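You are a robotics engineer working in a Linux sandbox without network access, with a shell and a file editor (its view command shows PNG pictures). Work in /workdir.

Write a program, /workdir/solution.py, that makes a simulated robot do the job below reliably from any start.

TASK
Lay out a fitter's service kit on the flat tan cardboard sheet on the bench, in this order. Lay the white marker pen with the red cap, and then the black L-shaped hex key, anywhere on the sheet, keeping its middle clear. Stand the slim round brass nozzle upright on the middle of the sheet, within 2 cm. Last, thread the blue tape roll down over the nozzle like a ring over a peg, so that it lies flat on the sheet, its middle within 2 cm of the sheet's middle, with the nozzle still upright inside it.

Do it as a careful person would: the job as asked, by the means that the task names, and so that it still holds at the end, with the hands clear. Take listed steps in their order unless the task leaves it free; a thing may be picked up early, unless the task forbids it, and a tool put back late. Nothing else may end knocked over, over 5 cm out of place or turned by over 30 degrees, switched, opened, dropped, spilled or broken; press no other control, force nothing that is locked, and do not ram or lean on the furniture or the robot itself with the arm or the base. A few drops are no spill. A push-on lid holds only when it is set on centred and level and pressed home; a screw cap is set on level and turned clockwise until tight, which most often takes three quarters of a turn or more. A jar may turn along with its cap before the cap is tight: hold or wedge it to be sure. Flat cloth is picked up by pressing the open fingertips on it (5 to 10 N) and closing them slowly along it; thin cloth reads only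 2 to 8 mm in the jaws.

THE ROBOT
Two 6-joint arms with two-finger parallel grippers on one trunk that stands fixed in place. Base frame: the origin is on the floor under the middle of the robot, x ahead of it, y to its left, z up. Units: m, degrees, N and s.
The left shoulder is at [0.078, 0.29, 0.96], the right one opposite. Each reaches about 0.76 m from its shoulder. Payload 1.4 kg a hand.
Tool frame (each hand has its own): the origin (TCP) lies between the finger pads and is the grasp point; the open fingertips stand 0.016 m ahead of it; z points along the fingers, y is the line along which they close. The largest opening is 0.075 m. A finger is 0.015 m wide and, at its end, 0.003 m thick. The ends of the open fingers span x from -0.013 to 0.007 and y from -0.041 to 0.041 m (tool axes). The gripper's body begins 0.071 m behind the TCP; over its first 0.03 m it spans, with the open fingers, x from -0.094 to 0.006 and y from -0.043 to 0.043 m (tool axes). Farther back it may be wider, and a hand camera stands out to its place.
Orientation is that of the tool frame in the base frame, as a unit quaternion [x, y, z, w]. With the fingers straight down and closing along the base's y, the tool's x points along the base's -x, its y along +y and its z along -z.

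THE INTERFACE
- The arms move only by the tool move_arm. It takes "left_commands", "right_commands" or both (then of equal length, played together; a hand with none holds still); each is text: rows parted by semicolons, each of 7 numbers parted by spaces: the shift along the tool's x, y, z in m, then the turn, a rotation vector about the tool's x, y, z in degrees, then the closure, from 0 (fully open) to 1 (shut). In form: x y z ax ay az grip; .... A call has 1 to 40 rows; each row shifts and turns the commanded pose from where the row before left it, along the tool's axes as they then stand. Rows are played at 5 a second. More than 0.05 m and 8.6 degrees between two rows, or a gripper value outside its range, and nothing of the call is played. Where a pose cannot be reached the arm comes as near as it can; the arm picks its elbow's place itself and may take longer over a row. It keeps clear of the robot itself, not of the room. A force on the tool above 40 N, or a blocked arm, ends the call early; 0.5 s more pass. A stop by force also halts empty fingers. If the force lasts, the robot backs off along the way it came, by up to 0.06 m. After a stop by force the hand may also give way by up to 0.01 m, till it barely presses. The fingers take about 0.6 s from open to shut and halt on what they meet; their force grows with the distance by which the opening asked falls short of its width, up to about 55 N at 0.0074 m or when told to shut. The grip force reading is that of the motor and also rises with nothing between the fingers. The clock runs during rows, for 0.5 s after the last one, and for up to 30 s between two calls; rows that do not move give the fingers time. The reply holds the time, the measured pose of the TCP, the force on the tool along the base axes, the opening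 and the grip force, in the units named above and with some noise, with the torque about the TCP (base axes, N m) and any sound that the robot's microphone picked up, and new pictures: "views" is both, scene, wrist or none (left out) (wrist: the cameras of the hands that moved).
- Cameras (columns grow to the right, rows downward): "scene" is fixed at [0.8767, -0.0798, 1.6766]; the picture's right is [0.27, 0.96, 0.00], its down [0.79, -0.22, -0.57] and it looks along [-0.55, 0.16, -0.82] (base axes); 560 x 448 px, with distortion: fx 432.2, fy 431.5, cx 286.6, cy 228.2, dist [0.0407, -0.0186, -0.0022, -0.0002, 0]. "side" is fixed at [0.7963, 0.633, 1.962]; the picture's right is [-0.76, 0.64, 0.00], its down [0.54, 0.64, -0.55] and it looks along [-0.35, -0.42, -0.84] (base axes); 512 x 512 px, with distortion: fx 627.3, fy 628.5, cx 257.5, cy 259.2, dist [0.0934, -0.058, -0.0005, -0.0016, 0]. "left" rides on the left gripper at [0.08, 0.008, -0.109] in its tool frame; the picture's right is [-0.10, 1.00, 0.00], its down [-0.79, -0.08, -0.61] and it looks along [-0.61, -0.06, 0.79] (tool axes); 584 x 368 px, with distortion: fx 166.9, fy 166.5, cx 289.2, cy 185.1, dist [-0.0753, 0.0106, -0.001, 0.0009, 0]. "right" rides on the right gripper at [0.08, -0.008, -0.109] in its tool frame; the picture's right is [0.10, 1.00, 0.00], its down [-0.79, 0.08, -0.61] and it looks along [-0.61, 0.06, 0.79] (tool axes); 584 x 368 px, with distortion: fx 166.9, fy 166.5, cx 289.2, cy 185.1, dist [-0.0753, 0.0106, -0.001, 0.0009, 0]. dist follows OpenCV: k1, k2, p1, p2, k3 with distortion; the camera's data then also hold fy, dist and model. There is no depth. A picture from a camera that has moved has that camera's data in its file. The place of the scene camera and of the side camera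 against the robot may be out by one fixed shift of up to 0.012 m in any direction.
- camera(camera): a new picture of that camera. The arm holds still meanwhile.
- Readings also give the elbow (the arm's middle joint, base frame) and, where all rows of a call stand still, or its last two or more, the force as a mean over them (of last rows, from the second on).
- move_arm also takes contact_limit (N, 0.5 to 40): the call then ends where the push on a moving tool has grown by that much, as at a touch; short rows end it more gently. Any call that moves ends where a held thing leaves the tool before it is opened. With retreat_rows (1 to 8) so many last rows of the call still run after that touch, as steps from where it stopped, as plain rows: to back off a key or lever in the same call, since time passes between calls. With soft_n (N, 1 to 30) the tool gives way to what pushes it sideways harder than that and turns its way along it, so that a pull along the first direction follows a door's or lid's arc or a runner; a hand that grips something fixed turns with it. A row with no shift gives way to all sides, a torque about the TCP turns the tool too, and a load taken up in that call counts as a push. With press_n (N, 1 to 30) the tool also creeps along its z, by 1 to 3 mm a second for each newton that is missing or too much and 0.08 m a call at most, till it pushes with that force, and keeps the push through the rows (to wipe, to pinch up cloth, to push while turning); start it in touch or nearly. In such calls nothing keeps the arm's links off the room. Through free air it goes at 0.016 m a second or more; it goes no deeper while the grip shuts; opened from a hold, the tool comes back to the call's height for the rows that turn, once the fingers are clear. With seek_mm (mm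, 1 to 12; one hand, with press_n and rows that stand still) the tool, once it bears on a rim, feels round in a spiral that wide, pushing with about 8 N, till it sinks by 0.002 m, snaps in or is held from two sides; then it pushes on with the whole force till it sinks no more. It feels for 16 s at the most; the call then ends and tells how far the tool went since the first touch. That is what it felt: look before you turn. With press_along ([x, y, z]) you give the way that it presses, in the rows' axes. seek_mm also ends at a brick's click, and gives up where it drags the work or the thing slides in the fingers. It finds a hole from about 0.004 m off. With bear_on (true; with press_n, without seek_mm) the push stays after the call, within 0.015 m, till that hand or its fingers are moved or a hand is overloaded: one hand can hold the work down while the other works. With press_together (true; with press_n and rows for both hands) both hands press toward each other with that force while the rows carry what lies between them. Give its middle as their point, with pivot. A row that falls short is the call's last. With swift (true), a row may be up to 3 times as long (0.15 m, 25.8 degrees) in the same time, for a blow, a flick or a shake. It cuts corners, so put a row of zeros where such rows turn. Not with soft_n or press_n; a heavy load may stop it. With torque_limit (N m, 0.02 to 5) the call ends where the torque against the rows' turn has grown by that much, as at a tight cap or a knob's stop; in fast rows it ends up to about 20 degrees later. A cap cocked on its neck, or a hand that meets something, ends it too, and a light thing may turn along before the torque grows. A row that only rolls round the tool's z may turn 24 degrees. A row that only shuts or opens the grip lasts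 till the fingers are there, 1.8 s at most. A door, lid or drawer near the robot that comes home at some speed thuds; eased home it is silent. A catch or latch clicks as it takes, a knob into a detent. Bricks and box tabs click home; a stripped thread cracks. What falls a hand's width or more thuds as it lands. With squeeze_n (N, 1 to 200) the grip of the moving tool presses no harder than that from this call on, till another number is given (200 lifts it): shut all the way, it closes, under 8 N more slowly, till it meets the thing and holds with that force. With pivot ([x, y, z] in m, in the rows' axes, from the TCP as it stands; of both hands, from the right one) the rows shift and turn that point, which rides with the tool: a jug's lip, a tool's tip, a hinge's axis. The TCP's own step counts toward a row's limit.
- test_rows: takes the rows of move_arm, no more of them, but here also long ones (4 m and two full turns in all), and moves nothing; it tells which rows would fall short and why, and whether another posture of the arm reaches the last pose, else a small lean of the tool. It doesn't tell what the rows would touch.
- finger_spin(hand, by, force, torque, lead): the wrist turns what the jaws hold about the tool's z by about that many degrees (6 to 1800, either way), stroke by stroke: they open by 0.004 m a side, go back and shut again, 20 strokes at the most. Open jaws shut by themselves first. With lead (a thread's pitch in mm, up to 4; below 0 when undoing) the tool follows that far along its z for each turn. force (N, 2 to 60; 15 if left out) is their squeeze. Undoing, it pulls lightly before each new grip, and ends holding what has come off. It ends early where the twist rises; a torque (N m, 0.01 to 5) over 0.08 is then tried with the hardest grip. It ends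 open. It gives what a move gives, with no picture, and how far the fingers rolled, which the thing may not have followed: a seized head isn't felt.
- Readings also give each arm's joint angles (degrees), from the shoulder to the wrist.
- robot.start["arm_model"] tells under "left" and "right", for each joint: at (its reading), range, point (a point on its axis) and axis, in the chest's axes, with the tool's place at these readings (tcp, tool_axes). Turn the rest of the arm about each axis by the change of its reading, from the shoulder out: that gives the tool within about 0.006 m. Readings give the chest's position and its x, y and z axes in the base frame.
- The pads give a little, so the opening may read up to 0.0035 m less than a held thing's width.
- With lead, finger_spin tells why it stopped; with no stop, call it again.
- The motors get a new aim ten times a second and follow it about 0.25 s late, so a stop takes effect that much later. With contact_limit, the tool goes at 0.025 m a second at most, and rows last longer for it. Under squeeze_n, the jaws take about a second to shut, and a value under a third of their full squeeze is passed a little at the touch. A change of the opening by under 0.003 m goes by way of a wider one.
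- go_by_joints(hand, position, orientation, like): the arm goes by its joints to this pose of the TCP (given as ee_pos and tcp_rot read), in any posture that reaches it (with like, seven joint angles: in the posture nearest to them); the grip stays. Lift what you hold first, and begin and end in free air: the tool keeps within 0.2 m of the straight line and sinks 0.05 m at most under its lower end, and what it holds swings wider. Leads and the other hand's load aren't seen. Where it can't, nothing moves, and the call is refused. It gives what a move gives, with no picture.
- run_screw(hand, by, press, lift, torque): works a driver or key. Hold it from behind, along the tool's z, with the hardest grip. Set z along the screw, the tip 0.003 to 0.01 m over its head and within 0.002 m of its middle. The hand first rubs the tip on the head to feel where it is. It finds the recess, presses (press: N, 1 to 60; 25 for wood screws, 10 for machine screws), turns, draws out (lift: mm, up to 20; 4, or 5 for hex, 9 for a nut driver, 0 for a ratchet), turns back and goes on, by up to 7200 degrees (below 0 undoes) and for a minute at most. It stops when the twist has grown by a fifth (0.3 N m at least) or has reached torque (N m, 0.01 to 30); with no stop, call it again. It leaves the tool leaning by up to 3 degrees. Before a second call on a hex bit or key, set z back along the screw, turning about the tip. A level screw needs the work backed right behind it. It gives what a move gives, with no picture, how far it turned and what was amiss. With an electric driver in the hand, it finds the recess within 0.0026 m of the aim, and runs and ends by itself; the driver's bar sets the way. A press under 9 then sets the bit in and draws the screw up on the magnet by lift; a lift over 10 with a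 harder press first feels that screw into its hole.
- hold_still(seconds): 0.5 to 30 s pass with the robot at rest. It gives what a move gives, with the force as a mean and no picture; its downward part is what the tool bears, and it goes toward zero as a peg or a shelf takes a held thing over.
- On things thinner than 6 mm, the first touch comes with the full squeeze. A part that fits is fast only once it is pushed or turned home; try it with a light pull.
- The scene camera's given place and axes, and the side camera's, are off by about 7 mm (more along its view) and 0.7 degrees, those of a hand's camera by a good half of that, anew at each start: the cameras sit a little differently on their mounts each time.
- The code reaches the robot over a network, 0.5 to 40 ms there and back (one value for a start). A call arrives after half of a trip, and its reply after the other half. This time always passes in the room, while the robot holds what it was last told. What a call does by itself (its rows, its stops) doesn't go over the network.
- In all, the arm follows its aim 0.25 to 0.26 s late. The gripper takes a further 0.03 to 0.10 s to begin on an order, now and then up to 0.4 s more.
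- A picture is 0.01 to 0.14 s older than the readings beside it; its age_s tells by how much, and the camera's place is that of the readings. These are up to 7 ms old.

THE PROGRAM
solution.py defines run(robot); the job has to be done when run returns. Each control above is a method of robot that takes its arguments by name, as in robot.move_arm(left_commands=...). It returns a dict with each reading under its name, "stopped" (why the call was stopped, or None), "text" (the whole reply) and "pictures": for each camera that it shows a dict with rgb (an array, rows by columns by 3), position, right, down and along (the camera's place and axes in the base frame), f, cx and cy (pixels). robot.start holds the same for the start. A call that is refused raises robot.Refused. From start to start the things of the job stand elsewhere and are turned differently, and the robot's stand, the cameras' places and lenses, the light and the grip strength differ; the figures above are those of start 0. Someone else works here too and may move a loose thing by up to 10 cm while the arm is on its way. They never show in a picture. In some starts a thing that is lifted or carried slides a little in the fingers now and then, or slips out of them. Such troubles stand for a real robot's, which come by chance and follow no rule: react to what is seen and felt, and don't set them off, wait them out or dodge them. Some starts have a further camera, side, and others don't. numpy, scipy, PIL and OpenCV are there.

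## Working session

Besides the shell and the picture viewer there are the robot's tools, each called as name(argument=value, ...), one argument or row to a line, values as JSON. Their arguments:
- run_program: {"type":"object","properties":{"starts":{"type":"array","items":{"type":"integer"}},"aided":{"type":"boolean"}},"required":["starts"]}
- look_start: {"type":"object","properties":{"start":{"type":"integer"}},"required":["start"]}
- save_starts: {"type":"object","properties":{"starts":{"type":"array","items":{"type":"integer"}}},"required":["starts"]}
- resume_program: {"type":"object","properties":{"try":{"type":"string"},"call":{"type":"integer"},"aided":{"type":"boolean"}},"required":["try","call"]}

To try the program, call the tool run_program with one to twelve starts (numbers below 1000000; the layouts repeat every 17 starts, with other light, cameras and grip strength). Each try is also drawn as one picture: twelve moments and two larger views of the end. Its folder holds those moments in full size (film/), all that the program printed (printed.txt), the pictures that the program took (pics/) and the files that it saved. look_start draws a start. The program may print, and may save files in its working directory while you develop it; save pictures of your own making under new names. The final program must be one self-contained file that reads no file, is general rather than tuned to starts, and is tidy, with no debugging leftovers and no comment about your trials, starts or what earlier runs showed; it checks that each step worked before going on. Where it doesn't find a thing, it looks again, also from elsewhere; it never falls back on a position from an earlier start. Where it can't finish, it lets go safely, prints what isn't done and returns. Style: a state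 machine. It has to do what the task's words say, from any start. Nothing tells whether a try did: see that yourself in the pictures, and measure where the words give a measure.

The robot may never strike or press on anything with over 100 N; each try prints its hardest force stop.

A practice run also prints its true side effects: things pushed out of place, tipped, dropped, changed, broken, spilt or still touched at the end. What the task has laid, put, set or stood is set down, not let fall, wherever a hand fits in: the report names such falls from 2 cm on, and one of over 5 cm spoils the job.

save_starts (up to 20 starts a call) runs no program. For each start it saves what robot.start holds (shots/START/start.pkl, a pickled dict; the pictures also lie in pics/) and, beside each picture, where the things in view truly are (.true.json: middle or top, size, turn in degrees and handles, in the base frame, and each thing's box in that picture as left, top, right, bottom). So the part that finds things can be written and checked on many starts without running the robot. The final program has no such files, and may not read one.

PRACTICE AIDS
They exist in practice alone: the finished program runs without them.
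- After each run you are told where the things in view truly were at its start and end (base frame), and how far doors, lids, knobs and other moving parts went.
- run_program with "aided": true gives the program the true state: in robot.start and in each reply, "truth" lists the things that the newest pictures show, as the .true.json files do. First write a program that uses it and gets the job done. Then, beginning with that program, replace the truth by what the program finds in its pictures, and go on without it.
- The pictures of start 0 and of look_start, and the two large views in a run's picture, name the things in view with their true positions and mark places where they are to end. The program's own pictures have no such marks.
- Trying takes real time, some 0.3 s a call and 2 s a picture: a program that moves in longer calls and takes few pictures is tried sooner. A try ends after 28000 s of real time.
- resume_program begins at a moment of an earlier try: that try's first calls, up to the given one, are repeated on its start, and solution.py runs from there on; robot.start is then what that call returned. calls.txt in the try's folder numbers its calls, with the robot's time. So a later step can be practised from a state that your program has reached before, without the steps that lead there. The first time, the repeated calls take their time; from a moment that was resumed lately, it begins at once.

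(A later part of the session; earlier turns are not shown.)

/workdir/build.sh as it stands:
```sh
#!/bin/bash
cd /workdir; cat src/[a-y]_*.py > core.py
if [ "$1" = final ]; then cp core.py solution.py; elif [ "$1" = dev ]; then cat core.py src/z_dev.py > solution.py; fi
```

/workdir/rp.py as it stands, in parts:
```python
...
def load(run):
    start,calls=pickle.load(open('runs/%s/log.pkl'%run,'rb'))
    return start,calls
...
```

```bash
cd /workdir && cat src/h_job.py src/z_dev.py
```

```text
# ------------------------------------------------------- the state machine

class State(Enum):
    SURVEY = auto()
    CHOOSE = auto()
    SEARCH = auto()
    PLAN = auto()
    APPROACH = auto()
    DESCEND = auto()
    GRASP = auto()
    CARRY = auto()
    SET_DOWN = auto()
    RELEASE = auto()
    RECOVER = auto()
    INSPECT = auto()
    GIVE_UP = auto()
    DONE = auto()


class Job:
    """Each state is a method that does its step, checks it and returns the next state."""

    MOST_PLANS = 20  # for one thing
    MOST_TROUBLES = 25
    CARRY_HEIGHT = 0.028

    def __init__(self, robot):
        self.robot = robot
        self.world = World(robot.start)
        self.world.see(robot.start["pictures"])
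        self.arms = {side: Arm(robot, self.world, side) for side in SIDES}
        self.arm = self.arms["left"]  # the one at work
        self.laid = set()             # the things that were set down on the sheet in their turn
        self.plans = dict.fromkeys(KIT, 0)
        self.troubles = 0
        self.holding = False
        self.thing = self.rest = self.grip = self.target = self.destination = None
        self.detour = None            # the goals and their costs, if the thing is not yet bound for the sheet

    def run(self):
        state = State.SURVEY
        while state is not State.DONE:
            try:
                state = getattr(self, state.name.lower())()
            except (Trouble, self.robot.Refused) as trouble:
                print(f"{state.name}: {trouble}")
                if state in (State.APPROACH, State.DESCEND, State.GRASP):
                    self.world.failed_poses.append(self.target)
                self.troubles += 1
                state = State.RECOVER if self.troubles <= self.MOST_TROUBLES else State.GIVE_UP

    # ---- looking and moving about

    def look(self, *sides):
        """Views from these hands and from the fixed cameras."""
        return self.look_with(*self.world.fixed_cameras, *sides)

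    def look_with(self, *cameras):
        pictures = {}
        for camera in cameras:
            pictures.update(self.robot.camera(camera=camera)["pictures"])
        views = self.world.see(pictures)
        if self.holding:
            self.world.places[self.thing] = self.arm.tool @ self.grip.in_hand
        return views

    def travel(self, side, goal, opening=FULL_OPENING):
        """Bring an empty hand to the goal, above the things on the bench."""
        self.arm = arm = self.arms[side]
        near = norm(arm.tool[:2, 3] - goal[:2, 3]) < 0.03
        path = Planner(self.world, side).route(arm.tool, goal, opening, least_height=0 if near else 0.1)
        if opening > arm.opening + 0.005 and path[0][2, 3] > arm.tool[2, 3] + 0.01:
            arm.straight(path[0], speed=0.1)
        arm.travel(path, 0.16, opening)

    def park(self, *sides):
        for side in sorted(sides, key=lambda side: side != self.arm.side):
            goal = tool_pose((0.27, SIDES[side] * 0.43, 0.2), 0, radians(5))
            if distance(self.arms[side].tool, goal) > 0.04:
                self.travel(side, goal)

    def reach(self, side, goal, opening=FULL_OPENING):
        """Bring this hand to the goal, with the other one out of its way."""
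        self.park(*SIDES.keys() - {side})
        self.travel(side, goal, opening)

    def look_at(self, side, spot, height, heading):
        """The hand camera's view of a spot, if the arm can get it."""
        goal = Planner(self.world, side).viewpoint(spot, height, radians(SIDES[side] * heading))
        if goal is None:
            return []
        self.reach(side, goal)
        return self.look_with(side)

    # ---- checks

    def in_place(self, thing):
        frame, sheet = self.world.places.get(thing), self.world.sheet
        if thing not in self.laid or frame is None:
            return False
        if thing in (MARKER, KEY):
            return room_on_sheet(thing, frame, sheet) > -0.008
        return thing.is_round(thing.rest_of(frame)) and norm(frame[:2, 3] - sheet[:2, 3]) < 0.016

    def next_thing(self):
        return next((thing for thing in KIT if not self.in_place(thing)), None)

    def has_hold(self):
        return self.arm.gap > max(0.001, 0.3 * self.grip.width - 0.001)

    def check_hold(self):
        if not self.has_hold():
            raise Trouble(f"the {self.thing.name} is not in the hand")

    # ---- deciding how and where to

    def best_transfer(self, thing, goals, ignoring=()):
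        return min((Planner(self.world, side, {thing, *ignoring}).transfer(thing, *goals) for side in SIDES),
                   key=lambda transfer: transfer.cost)

    def best_step(self, thing, ignoring=()):
        """The best next move of the thing toward its place, and its detour if it cannot go there at once.

        A fallen nozzle may first be stood up beside the sheet, and any thing may first be laid
        so that a hand can take it on from there.
        """
        world = self.world
        planner = Planner(world, ignoring={thing, *ignoring})
        rest = thing.rest_of(world.places[thing])
        goals = goals_on_sheet(planner, thing, rest)
        steps = [(self.best_transfer(thing, goals, ignoring), None)]
        if steps[-1][0].cost >= BLOCKED and thing is NOZZLE and not thing.is_round(rest):
            goals = goals_aside(planner, thing, thing.rests[0])
            steps.append((self.best_transfer(thing, goals, ignoring), goals))
        if steps[-1][0].cost >= IMPOSSIBLE:
            frames, costs = goals_aside(planner, thing, rest)
            costs += np.min([Planner(world, side, {thing, *ignoring}).onward(grips(thing, rest), frames, *goals)
                             for side in SIDES], axis=0)
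            steps.append((self.best_transfer(thing, (frames, costs), ignoring), (frames, costs)))
        return min(steps, key=lambda step: step[0].cost)

    def aside(self, thing, rest):
        return goals_aside(Planner(self.world, ignoring={thing}), thing, rest)

    def aim_at_goal(self):
        """Choose where the held thing is to rest, and return the tool's pose above there."""
        planner = Planner(self.world, self.arm.side, {self.thing})
        frames, costs = self.detour or goals_on_sheet(planner, self.thing, self.rest)
        threading = self.thing is TAPE and not self.detour
        if threading:
            # The ring goes a little toward the hand, which leaves the inner finger more room.
            to_hand = unit((frames @ inv(self.grip.in_hand) - frames)[:, :2, 3])
            frames[:, :2, 3] += 0.6 * (self.world.places[NOZZLE] - frames)[:, :2, 3] + 0.003 * to_hand
        tools = frames @ inv(self.grip.in_hand)
        costs = costs + planner.access(frames, [self.grip])[0] + 0.5 * abs(heading_of(tools) - heading_of(self.arm.tool))
        costs += 2 * ramp(norm((tools - self.arm.tool)[:, :2, 3], axis=1), 0.005, 0.05)
        if costs.min() >= IMPOSSIBLE:
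            raise Trouble(f"the place for the {self.thing.name} is out of reach")
        self.destination, self.target = frames[costs.argmin()], tools[costs.argmin()]
        return raised(self.target, 0.068 if threading else self.CARRY_HEIGHT)

    # ---- states

    def survey(self):
        """Find the sheet, calibrate both arms on it, and find the kit and the clutter."""
        world = self.world
        views = []
        for side in ("right", "left"):
            middle = world.sheet[:2, 3] if world.calibration.sheet_found else WORK_AREA.mean(0)
            for out, height, heading in ((0.05, 0.13, 15), (0.16, 0.14, -65), (0.32, 0.15, -5)):
                views += self.look_at(side, middle + (0, SIDES[side] * out), height, heading)
        self.park(*SIDES)
        views += self.look()
        if not world.calibration.sheet_found:
            raise Trouble("the sheet is not to be seen")
        world.map_out(views)
        return State.CHOOSE

    def choose(self):
        """Take the first thing of the kit that is not in its place."""
        self.thing = self.next_thing()
        if self.thing is None:
            return State.INSPECT
        self.plans[self.thing] += 1
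        if self.plans[self.thing] > self.MOST_PLANS:
            return State.GIVE_UP
        return State.PLAN if self.thing in self.world.places else State.SEARCH

    def search(self):
        """Look for a lost thing: with the arms out of the way, then with the hands all along the bench."""
        world = self.world
        self.park(*SIDES)
        if self.thing in world.locate(self.look(*SIDES)):
            return State.CHOOSE
        for heading, side, out in product((-10, 40, -60), SIDES, (0.1, 0.3, 0.5)):
            spot = world.sheet[:2, 3] + (0, SIDES[side] * out)
            if self.thing in world.locate(self.look_at(side, spot, 0.15, heading)):
                return State.CHOOSE
        print(f"The {self.thing.name} is nowhere to be seen.")
        return State.GIVE_UP

    def plan(self):
        """Choose the arm and the grip; or, if another thing is in the way, move that aside first."""
        world, wanted = self.world, self.thing
        transfer, self.detour = self.best_step(wanted)
        if transfer.cost >= BLOCKED:
            for other in reversed([thing for thing in KIT if thing in world.places and thing is not wanted]):
                if self.best_step(wanted, {other})[0].cost < transfer.cost - BLOCKED:
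                    goals = self.aside(other, other.rest_of(world.places[other]))
                    clearing = self.best_transfer(other, goals)
                    if clearing.cost < transfer.cost:
                        self.thing, transfer, self.detour = other, clearing, goals
                        break
        if transfer.cost >= IMPOSSIBLE:
            raise Trouble(f"no arm can move the {wanted.name}")
        self.rest = self.thing.rest_of(world.places[self.thing])
        self.arm, self.grip, self.target = self.arms[transfer.side], transfer.grip, transfer.pick
        return State.APPROACH

    def approach(self):
        """Hover over the thing and see from close by where it is now."""
        world, thing = self.world, self.thing
        self.reach(self.arm.side, raised(self.target, HOVER), self.grip.opening)
        due = self.next_thing()
        if thing not in world.locate(self.look(self.arm.side)):
            del world.places[thing]
            return State.SEARCH
        return State.DESCEND if self.next_thing() is due and self.retarget(world.places[thing]) else State.CHOOSE

    def retarget(self, found):
        """Move the target along to where the thing is found, if that is about where it was thought to be."""
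        planned = self.target @ self.grip.in_hand
        if self.thing.apart(found, planned) > 0.013:
            return False
        if self.thing.is_round(self.rest):
            found = pose(found[:3, 3] - planned[:3, 3]) @ planned
        self.world.places[self.thing], self.target = found, found @ inv(self.grip.in_hand)
        return True

    def descend(self):
        """Lower the open fingers round the thing, and see that it is still there."""
        arm = self.arm
        above = raised(self.target, HOVER - 0.012)
        arm.straight(above)
        arm.settle(above, 0.003)
        arm.straight(raised(self.target, 0.008 if self.grip.on_ground else 0))
        sighting = Finder(self.world, self.thing, *self.look_with(arm.side)).fit_resting(self.world.places[self.thing])
        if sighting.likeness < 0.65 or not self.retarget(sighting.frame):
            raise Trouble(f"the {self.thing.name} is not between the fingers")
        return State.GRASP

    def grasp(self):
        """Shut the fingers on the thing and lift it."""
        thing, arm, grip = self.thing, self.arm, self.grip
        arm.settle(raised(self.target, 0.008 if grip.on_ground else 0), 0.002)
        if grip.on_ground:
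            arm.touch_down(self.target)
        self.laid -= set(KIT[KIT.index(thing):])
        arm.set_opening(0)
        self.check_hold()
        if arm.gap > grip.width + 0.01:
            raise Trouble(f"the {thing.name} sits askew in the fingers")
        off = inv(arm.tool) @ self.target
        grip.in_hand = pose(off[:3, 3] * (1, 0, 1), turn_of(off) * (0, 1, 0)) @ grip.in_hand
        self.holding = True
        arm.rise(self.CARRY_HEIGHT + SHEET_TOP)
        self.check_hold()
        self.look_with(arm.side)
        return State.CARRY

    def carry(self):
        """Bring the thing over its place, and see that all is still ready for it there."""
        world, thing, arm = self.world, self.thing, self.arm
        for _ in range(4):
            above = self.aim_at_goal()
            load = thing.balls_at(self.grip.in_hand)
            arm.travel(Planner(world, arm.side, {thing}).route(arm.tool, above, self.grip.width, load), 0.12)
            self.check_hold()
            world.locate(self.look(arm.side), but=thing)
            if not self.detour and self.next_thing() is not thing:
                raise Trouble(f"the {self.next_thing().name} is no longer in its place")
            if distance(self.aim_at_goal(), above) < 0.012:
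                return State.SET_DOWN
        raise Trouble(f"the place for the {thing.name} does not hold still")

    def set_down(self):
        """Lower the thing till it rests."""
        arm = self.arm
        above = self.aim_at_goal()
        arm.straight(above)
        arm.settle(above, 0.003)
        arm.straight(raised(self.target, 0.007))
        too_high = arm.touch_down(self.target)
        self.check_hold()
        if too_high > 0.02 and not self.detour:
            raise Trouble(f"the {self.thing.name} does not come down on the sheet")
        return State.RELEASE

    def release(self):
        """Let go, rise clear and see how the thing lies."""
        world, thing, arm = self.world, self.thing, self.arm
        if thing in (MARKER, KEY):
            arm.ease_up()  # fingertips that open on the sheet would drag it along
        self.holding = False
        world.places[thing] = self.destination
        if not self.detour:
            self.laid.add(thing)
        self.let_go()
        if thing not in world.locate(self.look(arm.side)):
            del world.places[thing]
        return State.CHOOSE

    def let_go(self):
        arm = self.arm
        arm.set_opening(max(arm.opening, arm.gap + (0.02 if self.thing is NOZZLE else 0.013)), speed=0.018)
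        arm.rise(max(0, HOVER + 0.025 - arm.tool[2, 3]))

    def recover(self):
        """After any trouble: put aside what is still held, or else free the hand and look afresh."""
        if self.world.bench is None:
            return State.SURVEY
        if self.holding and self.has_hold():
            self.detour = self.aside(self.thing, self.thing.rest_of(self.arm.tool @ self.grip.in_hand))
            return State.CARRY
        self.holding = False
        self.world.places.pop(self.thing, None)
        self.let_go()
        self.world.locate(self.look(self.arm.side))
        return State.CHOOSE

    def inspect(self):
        """With both hands clear, look over the whole kit once more; from close by, if need be."""
        world = self.world
        self.park(*SIDES)
        unseen = set(KIT).difference(world.locate(self.look(*SIDES)))
        for side, heading in product(SIDES, (-10, -60)):
            if unseen:
                unseen.difference_update(world.locate(self.look_at(side, world.sheet[:2, 3], 0.15, heading)))
        for thing in unseen:
            del world.places[thing]
        if self.next_thing() is not None:
            return State.CHOOSE
        self.park(*SIDES)
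        print("The kit is laid out.")
        return State.DONE

    def give_up(self):
        """Set down what is held, take the hands away and say what is left undone."""
        arm = self.arm
        if self.holding:
            with suppress(Trouble):
                balls = self.thing.balls_at(arm.tool @ self.grip.in_hand)
                arm.touch_down(raised(arm.tool, -(balls[:, 2] - balls[:, 3]).min()))
        with suppress(Trouble):
            self.let_go()
        with suppress(Trouble):
            self.park(*SIDES)
        print("Not done:", ", ".join(thing.name for thing in KIT if not self.in_place(thing)))
        return State.DONE


def run(robot):
    Job(robot).run()


# ===== development harness (not part of the final program) =====
import pickle as _pickle, time as _time, traceback as _tb
class _Rec:
    def __init__(s, robot):
        s.r = robot; s.start = robot.start; s.Refused = robot.Refused; s.calls = []; s.state = ''; s.lines = []; s.truth = {}; s.t = 0; s.held = {}
    def log(s, *a):
        s.lines.append(' '.join(str(x) for x in a))
    def __getattr__(s, name):
        def f(**kw):
            o = getattr(s.r, name)(**kw)
            k = dict(o)
            if k.get('pictures'):
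                k['pictures'] = {n: {**p, 'rgb': cv2.imencode('.png', p['rgb'])[1]} for n, p in o['pictures'].items()}
                for t in o.get('truth', []) or []:
                    if 'size' in t and t['name'] != 'brass fitting': s.truth[t['name'].split()[-1]] = (t['centre'], t['yaw'], t['tilt'], o.get('time_s'))
            s.t = o.get('time_s', s.t)
            s.calls.append((name, kw, k, s.state)); return o
        return f
def _fr(F):
    return '(%s y%.0f t%.0f)' % (' '.join('%.0f' % v for v in F[:3, 3] * 1000), np.degrees(np.arctan2(F[1, 0], F[0, 0])), np.degrees(np.arccos(np.clip(F[2, 2], -1, 1))))
def _tl(T):
    return '(%s h%.0f t%.0f r%.0f)' % (' '.join('%.0f' % v for v in T[:3, 3] * 1000), np.degrees(heading_of(T)), np.degrees(np.arctan2(-T[2, 0], -T[2, 2])), np.degrees(np.arcsin(T[2, 1])))
_HOOK = None
def run(robot, save=True):
    rec = _Rec(robot); job = Job(rec); rec.job = job
    def wrap(name):
        f = getattr(job, name)
        def g():
            rec.state = name + ':' + (job.thing.name if job.thing else ''); t0 = _time.process_time(); r = None
            try:
                r = f()
                if _HOOK: r = _HOOK(job, name, r) or r
                return r
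            except Trouble as e:
                r = 'TROUBLE ' + str(e); raise
            finally:
                w = job.world; th = job.thing; x = ''
                if name in ('survey', 'inspect', 'search'):
                    x = 'sheet' + _fr(w.sheet) + ' '.join(t.name[:3] + _fr(F) for t, F in w.places.items())
                elif name == 'plan' and job.target is not None: x = 'target' + _tl(job.target) + ' open %.3f' % job.grip.opening
                elif name in ('approach', 'release', 'descend', 'recover') and th in w.places: x = 'at' + _fr(w.places[th]) + (' sheet' + _fr(w.sheet)) * (name == 'release')
                elif name in ('grasp', 'set_down', 'carry', 'lift'):
                    x = 'tool' + _tl(job.arm.tool) + ' off%s gap %.1f' % (((job.arm.tool - job.target)[:3, 3] * 1000).round(), job.arm.gap * 1000) + ' held' + _fr(job.arm.tool @ job.grip.in_hand)
                if name in ('approach', 'release', 'carry', 'grasp', 'recover', 'descend') and rec.truth and th:
                    t = rec.truth.get({'marker pen': 'pen', 'hex key': 'key', 'brass nozzle': 'nozzle', 'tape roll': 'tape'}[th.name])
                    if t:
                        F = level(t[0][0], t[0][1], t[0][2] - 0.76, radians(t[1]))
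                        if th is KEY: F = F @ level(0.0115, -0.0105 if t[2] < 90 else 0.0105)
                        x += ' TRUE(%s y%d t%d)' % (' '.join('%.0f' % v for v in F[:3, 3] * 1000), t[1], t[2])
                        if name in ('grasp', 'carry') and job.holding: x += ' INH%s' % ((inv(job.arm.tool) @ F - job.grip.in_hand)[:3, 3] * 1000).round()
                if job.holding: rec.held[len(rec.calls)] = job.grip.in_hand.copy()
                if name == 'plan' and job.detour: x += ' DETOUR'
                if name != 'choose':
                    rec.log('#%d %.0fs cpu%.1f' % (len(rec.calls), rec.t, _time.process_time() - t0), name, th.name[:3] if th else '', job.arm.side[0], x, '->', getattr(r, 'name', r))
        setattr(job, name, g)
    for st in State:
        if st is not State.DONE: wrap(st.name.lower())
    try:
        job.run()
    except Exception:
        rec.log(_tb.format_exc()); print(_tb.format_exc()[-600:])
    finally:
        if save:
            open('log.txt', 'w').write('\n'.join(rec.lines) + '\n')
            _pickle.dump(rec.held, open('held.pkl', 'wb'))
            _pickle.dump((robot.start, rec.calls), open('log.pkl', 'wb'))
    return rec if not save else None
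```

```bash
cd /workdir && ./build.sh dev && python -c "import solution" && ls runs && cat ev.py rp.py
```

```text
002_start0
003_start1
003_start11
003_start12
003_start7
004_start1
005_start0
006_start1
006_start2
006_start3
006_start4
006_start5
006_start6
006_start7
006_start8
007_start10
007_start11
007_start12
007_start13
007_start14
007_start15
007_start16
007_start9
008_start16
# true in-hand motion and true moves of things, from aided logs
import sys,glob,os
from rp import *
def tool(o,side): return pose(o[side+'_ee_pos'],Rotation.from_quat(o[side+'_tcp_rot']).as_rotvec())
def ev(run):
    s,c=load(run); r=dict(s); last={t['name']:t for t in s.get('truth',[])}; out=[]; ref={}
    for i,(n,kw,o,st) in enumerate(c):
        r.update(o)
        if n=='move_arm': side='left' if 'left_commands' in kw else 'right'
        if o['stopped']: out.append('#%d STOP %s'%(i,o['stopped'][8:60]))
        if not o.get('pictures'): continue
        for t in o.get('truth') or []:
            nm=t['name']
            if 'size' not in t or nm=='brass fitting': continue
            T=tool(r,side); p=apply(inv(T),[t['centre']])[0]
            held=nm in NM and NM[nm].name in st and r[side+'_finger_force']>10 and r[side+'_finger_gap']>0.002
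            if held:
                if nm in ref:
                    d=p-ref[nm][0]
                    if norm(d)>0.004 or (nm!='marker pen' and abs(t['tilt']-ref[nm][1])>3): out.append('#%d slide %s %s tilt %d'%(i,nm[:6],(d*1000).round(),t['tilt']))
                ref[nm]=(p,t['tilt'])
            else:
                if nm in ref: del ref[nm]
                elif nm in last:
                    d=np.subtract(t['centre'],last[nm]['centre'])
                    if norm(d)>0.006: out.append('#%d %s moved %s %s yaw%+d t%d'%(i,st[:12],nm[:6],(d*1000).round(),t['yaw']-last[nm]['yaw'],t['tilt']))
            last[nm]=t
    print(run,'; '.join(out))
for pat in sys.argv[1:]:
    for d in sorted(glob.glob('runs/'+pat)): ev(os.path.basename(d))
# replay the pictures of a run through the perception
import pickle, sys, numpy as np, cv2
from core import *
NM={'marker pen':MARKER,'hex key':KEY,'brass nozzle':NOZZLE,'masking tape':TAPE}
def load(run):
    start,calls=pickle.load(open('runs/%s/log.pkl'%run,'rb'))
    return start,calls
def dec(p): return {n:{**q,'rgb':cv2.imdecode(q['rgb'],1)} for n,q in p.items()}
def replay(run, upto=10**9):
    start,calls=load(run); w=World(start); truth={}
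    def tr(o):
        for t in o.get('truth') or []:
            if t['name']!='brass fitting': truth[t['name']]=t
    tr(start)
    yield -1,'start',w.see(start['pictures']),w,truth
    pics={}
    for i,(name,kw,o,state) in enumerate(calls):
        if i>upto: return
        w.readings.update(o)
        if o.get('pictures'):
            pics.update(dec(o['pictures'])); tr(o)
            if i+1==len(calls) or calls[i+1][0]!='camera' or calls[i+1][1]['camera'] in pics:
                yield i,state,w.see(pics),w,truth; pics={}
def true_frame(t):
    th=NM[t['name']]; x,y,z=t['centre']; F=level(x,y,z-0.76,radians(t['yaw']))
    if th is KEY:
        if t['tilt']>90: F=F@pose(turn=(np.pi,0,0))
        F=F@level(0.0115,-0.0105)
    return F
def overlay(th,v,F,sz=200,half=None):
    px=v.project(apply(F,np.vstack(th.parts))); c=px.mean(0); h=half or max(20,np.ptp(px,axis=0).max()*0.9); s=sz/2/h
    M=np.array([[s,0,sz/2-s*c[0]],[0,s,sz/2-s*c[1]]])
    a=cv2.warpAffine(v.rgb,M,(sz,sz),flags=cv2.INTER_CUBIC).clip(0,255).astype(np.uint8)
    e=np.dstack([getattr(v,th.colour)*255]*3); e[v.hand]=(0,0,120)
    b=cv2.warpAffine(e.astype(np.float32),M,(sz,sz),flags=cv2.INTER_NEAREST).astype(np.uint8)
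    for p in th.parts:
        q=v.project(apply(F,p))*s+M[:,2]; cv2.polylines(b,[cv2.convexHull(q.astype(np.int32))],True,(255,0,0),1)
    return np.vstack([a,b])
```

run_program(
  starts=[10,12],
  aided=true,
)

```text
start 10: the program ran to its end; ended at 315 s after 270 calls; force stops 0; side effects: none; picture: runs/009_start10/film.png
truly, at the start (base frame, m): marker pen middle [0.338, 0.372, 0.769], turned 76.0 degrees; corrugated layer pad middle [0.459, -0.121, 0.761], turned -179.0 degrees; hex key middle [0.421, -0.477, 0.762], turned -99.0 degrees; brass nozzle middle [0.504, -0.412, 0.785], turned 26.0 degrees; masking tape middle [0.445, 0.155, 0.772], turned 175.0 degrees; brass fitting middle [0.609, 0.398, 0.807], turned 161.0 degrees; brass fitting middle [0.61, 0.435, 0.807], turned 90.0 degrees; brass fitting middle [0.609, 0.361, 0.807], turned 40.0 degrees; brass fitting middle [0.61, 0.325, 0.807], turned 164.0 degrees; brass fitting middle [0.609, 0.288, 0.807], turned 160.0 degrees; brass fitting middle [0.646, 0.398, 0.807], turned 156.0 degrees; brass fitting middle [0.646, 0.436, 0.807], turned -33.0 degrees; brass fitting middle [0.61, 0.251, 0.807], turned 157.0 degrees; brass fitting middle [0.646, 0.361, 0.807], turned 42.0 degrees; brass fitting middle [0.647, 0.324, 0.807], turned 20.0 degrees; brass fitting middle [0.609, 0.214, 0.807], turned -80.0 degrees
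truly, at the end (base frame, m): marker pen middle [0.461, -0.018, 0.772], turned 16.0 degrees; corrugated layer pad middle [0.467, -0.127, 0.761], turned -179.0 degrees; hex key middle [0.461, -0.239, 0.765], turned 1.0 degrees; brass nozzle middle [0.467, -0.127, 0.788], turned 28.0 degrees; masking tape middle [0.462, -0.123, 0.775], turned 171.0 degrees; bench carton front flap middle [0.554, -0.525, 0.84], turned to 258.0 degrees (shut 0.0, open 240.0); brass fitting middle [0.61, 0.435, 0.807], turned 90.0 degrees; brass fitting middle [0.609, 0.398, 0.807], turned 161.0 degrees; brass fitting middle [0.609, 0.361, 0.807], turned 40.0 degrees; brass fitting middle [0.61, 0.325, 0.807], turned 164.0 degrees; brass fitting middle [0.609, 0.288, 0.807], turned 160.0 degrees; brass fitting middle [0.646, 0.436, 0.807], turned -33.0 degrees; brass fitting middle [0.646, 0.398, 0.807], turned 156.0 degrees; brass fitting middle [0.646, 0.361, 0.807], turned 42.0 degrees; brass fitting middle [0.61, 0.251, 0.807], turned 157.0 degrees; brass fitting middle [0.647, 0.324, 0.807], turned 20.0 degrees
truly, parts that move: bench carton front flap turns from 0 (shut) to 240 (open) degrees: 258 at the start, 258 to 258 on the way, 258 at the end; bench carton left flap turns from 0 (shut) to 240 (open) degrees: 255 at the start, 255 to 255 on the way, 255 at the end; bench carton right flap turns from 0 (shut) to 240 (open) degrees: 255 at the start, 255 to 255 on the way, 255 at the end
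CARRY: stopped in row 12 (right hand): the held thing left the tool; the commanded pose is now the measured one
CARRY: stopped in row 11 (right hand): the held thing left the tool; the commanded pose is now the measured one
CARRY: the hex key is no longer in its place
The kit is laid out.

start 12: the program ran to its end; ended at 185 s after 153 calls; force stops 0; side effects: none; picture: runs/009_start12/film.png
truly, at the start (base frame, m): marker pen middle [0.394, 0.419, 0.769], turned 125.0 degrees; corrugated layer pad middle [0.42, -0.05, 0.761], turned 0.0 degrees; hex key middle [0.378, -0.425, 0.762], turned 1.0 degrees; brass nozzle middle [0.502, -0.375, 0.785], turned 125.0 degrees; masking tape middle [0.334, 0.171, 0.772], turned 92.0 degrees; brass fitting middle [0.609, 0.448, 0.807], turned 161.0 degrees; brass fitting middle [0.609, 0.411, 0.807], turned 40.0 degrees; bench carton front flap middle [0.554, -0.475, 0.84], turned to 258.0 degrees (shut 0.0, open 240.0); brass fitting middle [0.61, 0.485, 0.807], turned 90.0 degrees; brass fitting middle [0.61, 0.375, 0.807], turned 164.0 degrees; brass fitting middle [0.609, 0.338, 0.807], turned 160.0 degrees; brass fitting middle [0.61, 0.301, 0.807], turned 157.0 degrees; brass fitting middle [0.646, 0.448, 0.807], turned 156.0 degrees; brass fitting middle [0.646, 0.411, 0.807], turned 42.0 degrees; brass fitting middle [0.646, 0.486, 0.807], turned -33.0 degrees; brass fitting middle [0.647, 0.374, 0.807], turned 20.0 degrees
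truly, at the end (base frame, m): marker pen middle [0.415, 0.063, 0.772], turned 165.0 degrees; corrugated layer pad middle [0.42, -0.05, 0.761], turned 0.0 degrees; hex key middle [0.433, -0.152, 0.765], turned -1.0 degrees; brass nozzle middle [0.421, -0.051, 0.788], turned 117.0 degrees; masking tape middle [0.425, -0.042, 0.775], turned 98.0 degrees; bench carton front flap middle [0.554, -0.475, 0.84], turned to 258.0 degrees (shut 0.0, open 240.0); brass fitting middle [0.609, 0.448, 0.807], turned 161.0 degrees; brass fitting middle [0.609, 0.411, 0.807], turned 40.0 degrees; brass fitting middle [0.61, 0.485, 0.807], turned 90.0 degrees; brass fitting middle [0.61, 0.375, 0.807], turned 164.0 degrees; brass fitting middle [0.609, 0.338, 0.807], turned 160.0 degrees; brass fitting middle [0.61, 0.301, 0.807], turned 157.0 degrees; brass fitting middle [0.646, 0.448, 0.807], turned 156.0 degrees; brass fitting middle [0.646, 0.411, 0.807], turned 42.0 degrees; brass fitting middle [0.646, 0.486, 0.807], turned -33.0 degrees; brass fitting middle [0.609, 0.264, 0.807], turned -80.0 degrees
truly, parts that move: bench carton front flap turns from 0 (shut) to 240 (open) degrees: 258 at the start, 258 to 258 on the way, 258 at the end; bench carton left flap turns from 0 (shut) to 240 (open) degrees: 255 at the start, 255 to 255 on the way, 255 at the end; bench carton right flap turns from 0 (shut) to 240 (open) degrees: 255 at the start, 255 to 255 on the way, 255 at the end
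The kit is laid out.
```

```bash
cd /workdir && cat runs/009_start10/log.txt | cut -c1-220
```

```text
#16 27s cpu2.7 survey  l sheet(456 -122 3 y1 t0)tap(443 155 13 y-5 t0) mar(333 372 9 y76 t0) bra(501 -411 25 y1 t0) hex(407 -485 3 y-99 t0) -> CHOOSE
#16 27s cpu0.4 plan mar l target(332 368 16 h76 t10 r0) open 0.044 -> APPROACH
#20 33s cpu0.6 approach mar l at(332 373 9 y76 t0) TRUE(338 372 9 y76 t0) -> DESCEND
#24 38s cpu0.1 descend mar l at(331 373 9 y76 t0) TRUE(338 372 9 y76 t0) -> GRASP
#32 47s cpu0.1 grasp mar l tool(325 371 52 h76 t10 r1) off[-5.  1. 36.] gap 15.9 held(326 376 39 y76 t1) TRUE(333 374 39 y75 t36) INH[ 0. -7.  0.] -> CARRY
#36 51s cpu0.7 carry mar l tool(449 -14 51 h16 t10 r0) off[-1. -0. 26.] gap 15.9 held(453 -12 38 y16 t0) TRUE(456 -12 43 y16 t36) INH[-4. -0. -4.] -> SET_DOWN
#45 61s cpu0.1 set_down mar l tool(450 -12 21 h16 t10 r0) off[-0.  1. -4.] gap 15.9 held(454 -11 8 y16 t0) -> RELEASE
#52 68s cpu0.6 release mar l at(454 -11 12 y15 t0) sheet(456 -122 3 y1 t0) TRUE(455 -10 13 y15 t36) -> CHOOSE
#52 68s cpu0.2 plan hex r target(404 -483 16 h-99 t10 r0) open 0.030 -> APPROACH
#58 79s cpu0.7 approach hex r at(407 -487 3 y-99 t0) TRUE(409 -487 2 y-99 t0) -> DESCEND
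#61 82s cpu0.1 descend hex r at(406 -487 3 y-99 t0) TRUE(409 -487 2 y-99 t0) -> GRASP
#69 91s cpu0.1 grasp hex r tool(398 -482 50 h-98 t10 r-1) off[-4.  1. 34.] gap 4.7 held(402 -486 33 y-98 t1) TRUE(405 -486 32 y-99 t0) INH[1. 3. 1.] -> CARRY
#70 94s cpu0.0 carry hex r tool(438 -303 47 h-48 t10 r-0) off[-15. -68.  25.] gap 0.0 held(443 -302 30 y-48 t1) TRUE(405 -486 32 y-99 t0) INH[-110. -152.   18.] -> TROUBLE stopped in row 12 (right hand): the held thing l
#75 98s cpu0.9 recover hex r at(377 -412 3 y-72 t180) TRUE(380 -409 2 y-72 t180) -> CHOOSE
#75 98s cpu0.2 plan hex r target(381 -408 16 h-72 t10 r-0) open 0.030 -> APPROACH
#80 102s cpu0.7 approach hex r at(377 -411 3 y-72 t180) TRUE(380 -409 2 y-72 t180) -> DESCEND
#83 106s cpu0.1 descend hex r at(377 -409 3 y-71 t180) TRUE(380 -409 2 y-72 t180) -> GRASP
#92 121s cpu0.1 grasp hex r tool(377 -405 50 h-71 t10 r-0) off[-4.  0. 34.] gap 5.2 held(373 -410 33 y-71 t180) TRUE(376 -409 33 y-71 t180) INH[-0.  2.  0.] -> CARRY
#93 123s cpu0.1 carry hex r tool(425 -293 48 h-27 t10 r0) off[-29. -66.  26.] gap 0.4 held(427 -299 32 y-27 t180) TRUE(376 -409 33 y-71 t180) INH[  -4. -122.   -1.] -> TROUBLE stopped in row 11 (right hand): the held thi
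#98 127s cpu1.0 recover hex r at(385 -383 3 y-98 t0) TRUE(387 -382 2 y-98 t0) -> CHOOSE
#98 127s cpu0.2 plan hex r target(381 -380 16 h-98 t10 r0) open 0.030 -> APPROACH
#103 133s cpu0.8 approach hex r at(385 -384 3 y-98 t0) TRUE(387 -382 2 y-98 t0) -> DESCEND
#106 137s cpu0.1 descend hex r at(385 -383 3 y-97 t0) TRUE(387 -382 2 y-98 t0) -> GRASP
#115 146s cpu0.1 grasp hex r tool(379 -380 51 h-97 t10 r-0) off[-1. -1. 35.] gap 4.7 held(384 -383 35 y-97 t0) TRUE(386 -383 35 y-98 t0) INH[ 0.  2. -0.] -> CARRY
#119 150s cpu0.8 carry hex r tool(453 -236 49 h-29 t10 r-0) off[-1. -1. 28.] gap 4.7 held(457 -233 33 y-29 t0) TRUE(460 -234 35 y-30 t1) INH[-3.  0. -1.] -> SET_DOWN
#128 160s cpu0.1 set_down hex r tool(453 -235 19 h-29 t10 r-0) off[-1.  0. -2.] gap 4.7 held(458 -231 4 y-29 t0) -> RELEASE
#135 166s cpu0.8 release hex r at(456 -231 6 y-29 t0) sheet(456 -121 3 y1 t0) TRUE(459 -233 5 y-29 t0) -> CHOOSE
#135 166s cpu0.2 plan bra r target(496 -409 25 h-20 t35 r0) open 0.050 -> APPROACH
#140 170s cpu0.7 approach bra r at(502 -412 25 y-20 t0) TRUE(504 -412 25 y26 t0) -> DESCEND
#143 174s cpu0.1 descend bra r at(501 -411 25 y-20 t0) TRUE(504 -412 25 y26 t0) -> GRASP
#146 180s cpu0.1 grasp bra r tool(489 -409 50 h-20 t34 r-1) off[-5. -0. 26.] gap 14.3 held(497 -411 53 y-20 t1) TRUE(498 -413 32 y24 t1) INH[10. -1. 18.] -> CARRY
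#150 183s cpu0.7 carry bra r tool(447 -120 53 h-19 t34 r-0) off[-2. -0. 28.] gap 14.3 held(454 -122 56 y-19 t1) TRUE(457 -121 33 y25 t0) INH[11.  2. 20.] -> TROUBLE the hex key is no longer in its place
#150 183s cpu0.0 recover bra r at(454 -122 56 y-19 t1) TRUE(457 -121 33 y25 t0) -> CARRY
#154 187s cpu0.4 carry bra r tool(459 -337 47 h-20 t34 r-0) off[-3.  1. 25.] gap 14.3 held(467 -339 50 y-20 t1) TRUE(467 -337 26 y25 t3) INH[14.  3. 19.] -> SET_DOWN
#162 195s cpu0.1 set_down bra r tool(473 -339 46 h-20 t37 r1) off[10. -1. 23.] gap 14.3 held(480 -341 49 y-20 t3) -> RELEASE
#167 199s cpu0.8 release bra r at(480 -339 25 y-23 t0) sheet(456 -122 3 y1 t0) TRUE(483 -339 25 y25 t0) -> CHOOSE
#167 199s cpu0.4 plan hex r target(430 -137 19 h50 t10 r0) open 0.030 -> APPROACH
#171 204s cpu0.8 approach hex r at(426 -131 6 y50 t0) TRUE(431 -130 5 y50 t0) -> DESCEND
#174 208s cpu0.1 descend hex r at(426 -131 6 y50 t0) TRUE(431 -130 5 y50 t0) -> GRASP
#183 223s cpu0.2 grasp hex r tool(428 -134 50 h50 t10 r0) off[-1.  3. 31.] gap 5.4 held(425 -129 36 y50 t0) TRUE(429 -128 35 y50 t1) INH[-3. -3.  2.] -> CARRY
#187 226s cpu0.8 carry hex r tool(464 -252 47 h1 t10 r-0) off[ 0.  1. 27.] gap 4.3 held(466 -247 33 y1 t0) TRUE(470 -246 25 y2 t25) INH[-2.  1.  8.] -> SET_DOWN
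#197 237s cpu0.1 set_down hex r tool(466 -253 28 h1 t11 r0) off[ 2. -1.  8.] gap 4.4 held(469 -248 14 y1 t1) -> RELEASE
#204 243s cpu0.7 release hex r at(470 -249 6 y1 t0) sheet(464 -127 3 y1 t0) TRUE(473 -249 5 y1 t0) -> CHOOSE
#204 243s cpu0.2 plan bra r target(476 -339 25 h-2 t20 r0) open 0.050 -> APPROACH
#209 246s cpu0.7 approach bra r at(479 -339 25 y-2 t0) TRUE(483 -339 25 y25 t0) -> DESCEND
#212 250s cpu0.1 descend bra r at(479 -339 25 y-2 t0) TRUE(483 -339 25 y25 t0) -> GRASP
#215 255s cpu0.1 grasp bra r tool(474 -340 54 h-2 t20 r-0) off[-1. -2. 29.] gap 21.1 held(478 -340 55 y-2 t0) TRUE(482 -340 54 y25 t0) INH[-3.  0.  2.] -> CARRY
#219 258s cpu0.4 carry bra r tool(458 -129 53 h1 t20 r-0) off[-0. -2. 25.] gap 21.1 held(463 -129 53 y1 t0) TRUE(467 -128 54 y28 t0) INH[-4.  1.  0.] -> SET_DOWN
#227 266s cpu0.1 set_down bra r tool(458 -127 26 h2 t20 r-0) off[-1.  0. -1.] gap 21.1 held(463 -127 27 y2 t0) -> RELEASE
#232 271s cpu0.7 release bra r at(465 -128 28 y-0 t0) sheet(464 -127 3 y1 t0) TRUE(467 -127 28 y28 t0) -> CHOOSE
#232 271s cpu1.4 plan tap l target(435 200 20 h2 t40 r0) open 0.034 -> APPROACH
#238 280s cpu0.6 approach tap l at(442 153 13 y2 t0) TRUE(445 155 12 y175 t0) -> DESCEND
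#242 285s cpu0.1 descend tap l at(443 153 13 y2 t0) TRUE(445 155 12 y175 t0) -> GRASP
#245 289s cpu0.1 grasp tap l tool(431 200 44 h3 t39 r0) off[-3.  1. 24.] gap 18.9 held(441 154 38 y3 t1) TRUE(438 156 37 y171 t1) INH[ 3.  2. -1.] -> CARRY
#249 293s cpu0.7 carry tap l tool(453 -74 81 h2 t39 r1) off[-1.  5. 59.] gap 18.3 held(462 -120 73 y2 t2) TRUE(460 -117 75 y171 t3) INH[ 1.  3. -3.] -> SET_DOWN
#259 304s cpu0.1 set_down tap l tool(455 -78 24 h1 t41 r-0) off[ 1. -0.  3.] gap 18.3 held(464 -125 19 y1 t1) -> RELEASE
#264 309s cpu0.7 release tap l at(460 -124 16 y8 t0) sheet(464 -127 3 y1 t0) TRUE(462 -123 15 y171 t0) -> CHOOSE
#270 315s cpu0.9 inspect  l sheet(463 -127 3 y1 t0)tap(459 -123 16 y16 t0) mar(455 -18 12 y16 t0) bra(465 -129 28 y-8 t0) hex(469 -249 6 y1 t0) -> DONE
```

```bash
cd /workdir && cat runs/009_start12/log.txt | cut -c1-220; ls runs/008_start16; cat runs/008_start16/log.txt | head -5
```

```text
#16 26s cpu3.2 survey  l sheet(421 -51 3 y0 t0)tap(336 169 12 y3 t0) mar(394 417 9 y124 t0) bra(503 -373 25 y0 t0) hex(391 -432 2 y1 t0) -> CHOOSE
#16 26s cpu0.4 plan mar l target(392 420 16 h-56 t10 r0) open 0.044 -> APPROACH
#20 31s cpu0.7 approach mar l at(395 410 9 y125 t0) TRUE(394 419 9 y125 t0) -> DESCEND
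#23 35s cpu0.1 descend mar l at(395 411 9 y125 t0) TRUE(394 419 9 y125 t0) -> GRASP
#32 45s cpu0.1 grasp mar l tool(388 412 50 h-54 t9 r-1) off[-4. -2. 33.] gap 15.5 held(391 408 39 y126 t1) TRUE(389 417 38 y126 t6) INH[ 8.  4. -0.] -> CARRY
#36 49s cpu1.0 carry mar l tool(416 61 48 h-15 t9 r0) off[-0.  1. 25.] gap 15.5 held(421 60 37 y165 t0) TRUE(417 65 38 y165 t6) INH[ 5.  4. -1.] -> SET_DOWN
#44 58s cpu0.1 set_down mar l tool(416 60 22 h-15 t9 r0) off[-0.  0. -1.] gap 15.5 held(421 59 11 y165 t0) -> RELEASE
#51 64s cpu0.8 release mar l at(420 59 12 y165 t0) sheet(421 -51 3 y-0 t0) TRUE(416 63 12 y165 t0) -> CHOOSE
#51 64s cpu0.2 plan hex r target(388 -438 16 h1 t10 r0) open 0.030 -> APPROACH
#57 72s cpu0.8 approach hex r at(390 -431 2 y1 t0) TRUE(390 -435 2 y1 t0) -> DESCEND
#60 76s cpu0.1 descend hex r at(390 -431 2 y1 t0) TRUE(390 -435 2 y1 t0) -> GRASP
#68 89s cpu0.1 grasp hex r tool(387 -437 49 h1 t10 r-0) off[ 0. -1. 33.] gap 4.7 held(389 -432 32 y1 t0) TRUE(390 -437 32 y1 t2) INH[-0. -5. -0.] -> CARRY
#72 92s cpu0.9 carry hex r tool(441 -167 49 h-0 t10 r-0) off[-2. -2. 27.] gap 4.7 held(444 -162 32 y-0 t0) TRUE(444 -164 33 y-1 t3) INH[-1. -2. -1.] -> SET_DOWN
#80 101s cpu0.1 set_down hex r tool(444 -166 22 h-0 t10 r-0) off[ 0. -0. -0.] gap 4.6 held(446 -161 5 y-0 t0) -> RELEASE
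#87 107s cpu0.9 release hex r at(445 -161 6 y-1 t0) sheet(421 -50 3 y-0 t0) TRUE(445 -163 5 y-1 t0) -> CHOOSE
#87 107s cpu0.2 plan bra r target(496 -372 25 h-15 t30 r0) open 0.050 -> APPROACH
#92 112s cpu0.9 approach bra r at(499 -373 25 y-15 t0) TRUE(502 -375 25 y125 t0) -> DESCEND
#95 116s cpu0.1 descend bra r at(501 -371 25 y-15 t0) TRUE(502 -375 25 y125 t0) -> GRASP
#98 121s cpu0.1 grasp bra r tool(492 -370 51 h-15 t29 r-0) off[-3. -1. 26.] gap 20.9 held(498 -372 52 y-15 t1) TRUE(499 -376 52 y124 t1) INH[-1. -4.  1.] -> CARRY
#102 125s cpu0.4 carry bra r tool(414 -49 53 h-20 t29 r-0) off[-0. -1. 26.] gap 20.9 held(421 -52 54 y-20 t1) TRUE(422 -51 53 y117 t0) INH[-0.  1.  2.] -> SET_DOWN
#111 134s cpu0.1 set_down bra r tool(413 -50 27 h-20 t30 r-0) off[-1. -1.  1.] gap 20.9 held(420 -52 29 y-20 t0) -> RELEASE
#116 139s cpu0.8 release bra r at(423 -52 28 y4 t0) sheet(421 -51 3 y-0 t0) TRUE(421 -51 28 y117 t0) -> CHOOSE
#116 139s cpu1.5 plan tap l target(382 159 21 h-111 t35 r0) open 0.034 -> APPROACH
#122 151s cpu0.7 approach tap l at(332 166 12 y-111 t0) TRUE(334 171 12 y92 t0) -> DESCEND
#125 155s cpu0.1 descend tap l at(331 165 12 y-111 t0) TRUE(334 171 12 y92 t0) -> GRASP
#129 160s cpu0.1 grasp tap l tool(379 156 50 h-111 t35 r0) off[ 1.  1. 30.] gap 17.9 held(332 165 43 y-111 t0) TRUE(335 174 43 y88 t0) INH[ 7. -0. -5.] -> CARRY
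#133 163s cpu0.9 carry tap l tool(471 -51 88 h-100 t34 r-0) off[-2.  2. 65.] gap 17.9 held(424 -50 81 y-100 t1) TRUE(424 -40 85 y99 t0) INH[ 6. -1. -9.] -> SET_DOWN
#142 174s cpu0.1 set_down tap l tool(471 -52 18 h-100 t35 r-0) off[-2.  1. -5.] gap 17.9 held(424 -51 11 y-100 t0) -> RELEASE
#147 178s cpu0.8 release tap l at(426 -46 15 y-102 t0) sheet(420 -52 3 y-0 t0) TRUE(425 -42 15 y98 t0) -> CHOOSE
#153 185s cpu1.1 inspect  l sheet(420 -52 3 y-0 t0)tap(424 -43 15 y-119 t0) mar(414 60 12 y165 t0) bra(422 -55 28 y5 t0) hex(443 -163 6 y-1 t0) -> DONE
calls.txt
film
film.png
pics
printed.txt
solution.py
t.pklcat: runs/008_start16/log.txt: No such file or directory
```

```bash
cd /workdir && cat lst.py; python - <<'E'
from rp import *
s,c=load('009_start10')
for i in list(range(64,72))+list(range(88,94))+list(range(140,151))+list(range(178,198)):
    n,kw,o,st=c[i]
    rows=len(kw.get('right_commands','').split(';'))
    print(i,n,st,rows,o.get('time_s'),o.get('right_finger_gap'),o.get('right_finger_force'),o.get('right_ee_pos'),o.get('right_contact_force'), [l for l in o['text'].split('\n') if 'sound' in l.lower() or 'thud' in l.lower()])
E
```

```text
import json,glob,pickle,sys
for s in map(int,sys.argv[1:]):
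    th={}
    for f in sorted(glob.glob(f'shots/{s}/pics/*.true.json')):
        for t in json.load(open(f))['things']:
            if t['name']!='brass fitting' and ('size' in t or t['name'] not in th): th[t['name']]=t
    st=pickle.load(open(f'shots/{s}/start.pkl','rb'))
    print('==',s,list(st['pictures']),st['chest position'],st['chest axes'][0],st['left_ee_pos'],st['right_ee_pos'],st['pictures']['scene']['position'],st['pictures']['scene']['f'],st['pictures']['scene']['rgb'].shape,st['pictures']['left']['f'],st['pictures']['left']['rgb'].shape)
    for n in sorted(th):
        t=th[n];print('   ',n[:12].ljust(12),t['centre'],t.get('size'),t.get('yaw'),t.get('tilt'),t.get('foot_top_z'),t.get('handles',''))
64 move_arm grasp:hex key 2 86.3 0.0304 0.0 [0.4048, -0.499, 0.78] [-1.7, 1.0, 5.8] []
65 move_arm grasp:hex key 2 87.3 0.0304 0.2 [0.4047, -0.4992, 0.7803] [-0.9, 0.3, 3.9] []
66 move_arm grasp:hex key 8 89.7 0.0047 51.9 [0.4037, -0.4985, 0.7802] [-3.8, 1.3, 3.1] []
67 move_arm grasp:hex key 5 91.3 0.0047 51.8 [0.4026, -0.498, 0.8112] [3.1, -1.4, -2.8] []
68 camera grasp:hex key 1 None None None None None []
69 move_arm carry:hex key 15 94.2 0.0 40.2 [0.4447, -0.3056, 0.8079] [2.5, 1.0, -0.1] []
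70 move_arm recover:hex key 6 95.9 0.0127 0.0 [0.4445, -0.3061, 0.8076] [2.4, -1.1, -0.2] []
71 move_arm recover:hex key 6 97.7 0.0127 0.0 [0.4431, -0.307, 0.8474] [-0.1, 0.6, -2.2] []
88 move_arm grasp:hex key 2 111.4 0.03 0.3 [0.3854, -0.4143, 0.7793] [-2.4, 0.5, 4.9] []
89 move_arm grasp:hex key 8 119.1 0.0052 6.9 [0.3848, -0.4154, 0.7792] [-2.3, 0.4, 4.7] []
90 move_arm grasp:hex key 5 120.6 0.0052 6.5 [0.3826, -0.4148, 0.8107] [-0.4, -0.1, -2.8] []
91 camera grasp:hex key 1 None None None None None []
92 move_arm carry:hex key 15 123.4 0.0004 38.6 [0.4321, -0.2942, 0.8096] [3.8, -0.2, -0.2] []
93 move_arm recover:hex key 6 125.1 0.0133 0.0 [0.4318, -0.2946, 0.8095] [0.8, 0.1, -1.5] []
140 move_arm descend:brass nozzle 3 172.1 0.0506 0.1 [0.4985, -0.4166, 0.8436] [-0.5, 0.3, 2.8] []
141 move_arm descend:brass nozzle 8 174.3 0.0506 0.1 [0.4993, -0.4161, 0.7943] [0.7, 0.3, 2.2] []
142 camera descend:brass nozzle 1 None None None None None []
143 move_arm grasp:brass nozzle 11 177.6 0.0209 50.7 [0.498, -0.416, 0.7923] [-2.9, 0.3, 2.4] []
144 move_arm grasp:brass nozzle 5 179.6 0.0143 46.6 [0.4939, -0.4148, 0.8204] [1.3, -0.9, -3.4] []
145 camera grasp:brass nozzle 1 None None None None None []
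146 move_arm carry:brass nozzle 14 183.1 0.0143 46.6 [0.4501, -0.1096, 0.8202] [-1.5, -2.7, -0.4] []
147 camera carry:brass nozzle 1 None None None None None []
148 camera carry:brass nozzle 1 None None None None None []
149 camera carry:brass nozzle 1 None None None None None []
150 move_arm carry:brass nozzle 11 186.7 0.0143 46.5 [0.4644, -0.3393, 0.8158] [-4.3, 0.9, 1.6] []
178 move_arm grasp:hex key 2 213.4 0.0302 0.0 [0.4297, -0.1276, 0.7811] [-1.3, -0.9, 4.9] []
179 move_arm grasp:hex key 2 214.4 0.0302 0.1 [0.4298, -0.1276, 0.7813] [-0.1, -0.5, 3.0] []
180 move_arm grasp:hex key 8 221.6 0.0055 5.5 [0.4289, -0.1266, 0.7813] [0.5, 0.0, 3.2] []
181 move_arm grasp:hex key 5 223.1 0.0054 5.6 [0.4288, -0.1257, 0.8122] [-0.5, -0.1, -2.3] []
182 camera grasp:hex key 1 None None None None None []
183 move_arm carry:hex key 11 226.2 0.0043 51.7 [0.4687, -0.25, 0.8091] [-8.1, -0.9, -0.2] []
184 camera carry:hex key 1 None None None None None []
185 camera carry:hex key 1 None None None None None []
186 camera carry:hex key 1 None None None None None []
187 move_arm set_down:hex key 2 228.0 0.0043 52.1 [0.4692, -0.2506, 0.8102] [1.9, 0.6, -0.7] []
188 move_arm set_down:hex key 4 229.4 0.0043 52.1 [0.4702, -0.2505, 0.7948] [-0.7, -0.1, 4.4] []
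189 move_arm set_down:hex key 2 230.3 0.0043 52.4 [0.4705, -0.2502, 0.7963] [1.9, 0.1, -1.8] []
190 move_arm set_down:hex key 2 231.3 0.0043 52.2 [0.471, -0.2507, 0.795] [1.1, 0.6, 3.6] []
191 move_arm set_down:hex key 2 232.2 0.0042 52.0 [0.4709, -0.2507, 0.7945] [-1.9, -0.6, 5.5] []
192 move_arm set_down:hex key 2 233.2 0.0042 51.7 [0.4708, -0.251, 0.7939] [-2.2, -0.9, 5.3] []
193 move_arm set_down:hex key 2 234.1 0.0042 52.2 [0.4709, -0.251, 0.7934] [-1.4, 0.0, 6.4] []
194 move_arm set_down:hex key 2 235.1 0.0044 51.7 [0.471, -0.2514, 0.7922] [-2.4, -0.7, 7.3] []
195 move_arm set_down:hex key 2 236.0 0.0044 51.8 [0.4708, -0.252, 0.7894] [-1.8, 0.4, 6.1] []
196 move_arm set_down:hex key 2 237.0 0.0044 51.9 [0.4706, -0.2517, 0.7902] [-0.3, 0.5, 3.3] []
197 move_arm release:hex key 2 237.9 0.0044 51.8 [0.4706, -0.2519, 0.7908] [-0.1, -0.7, 1.3] []
```

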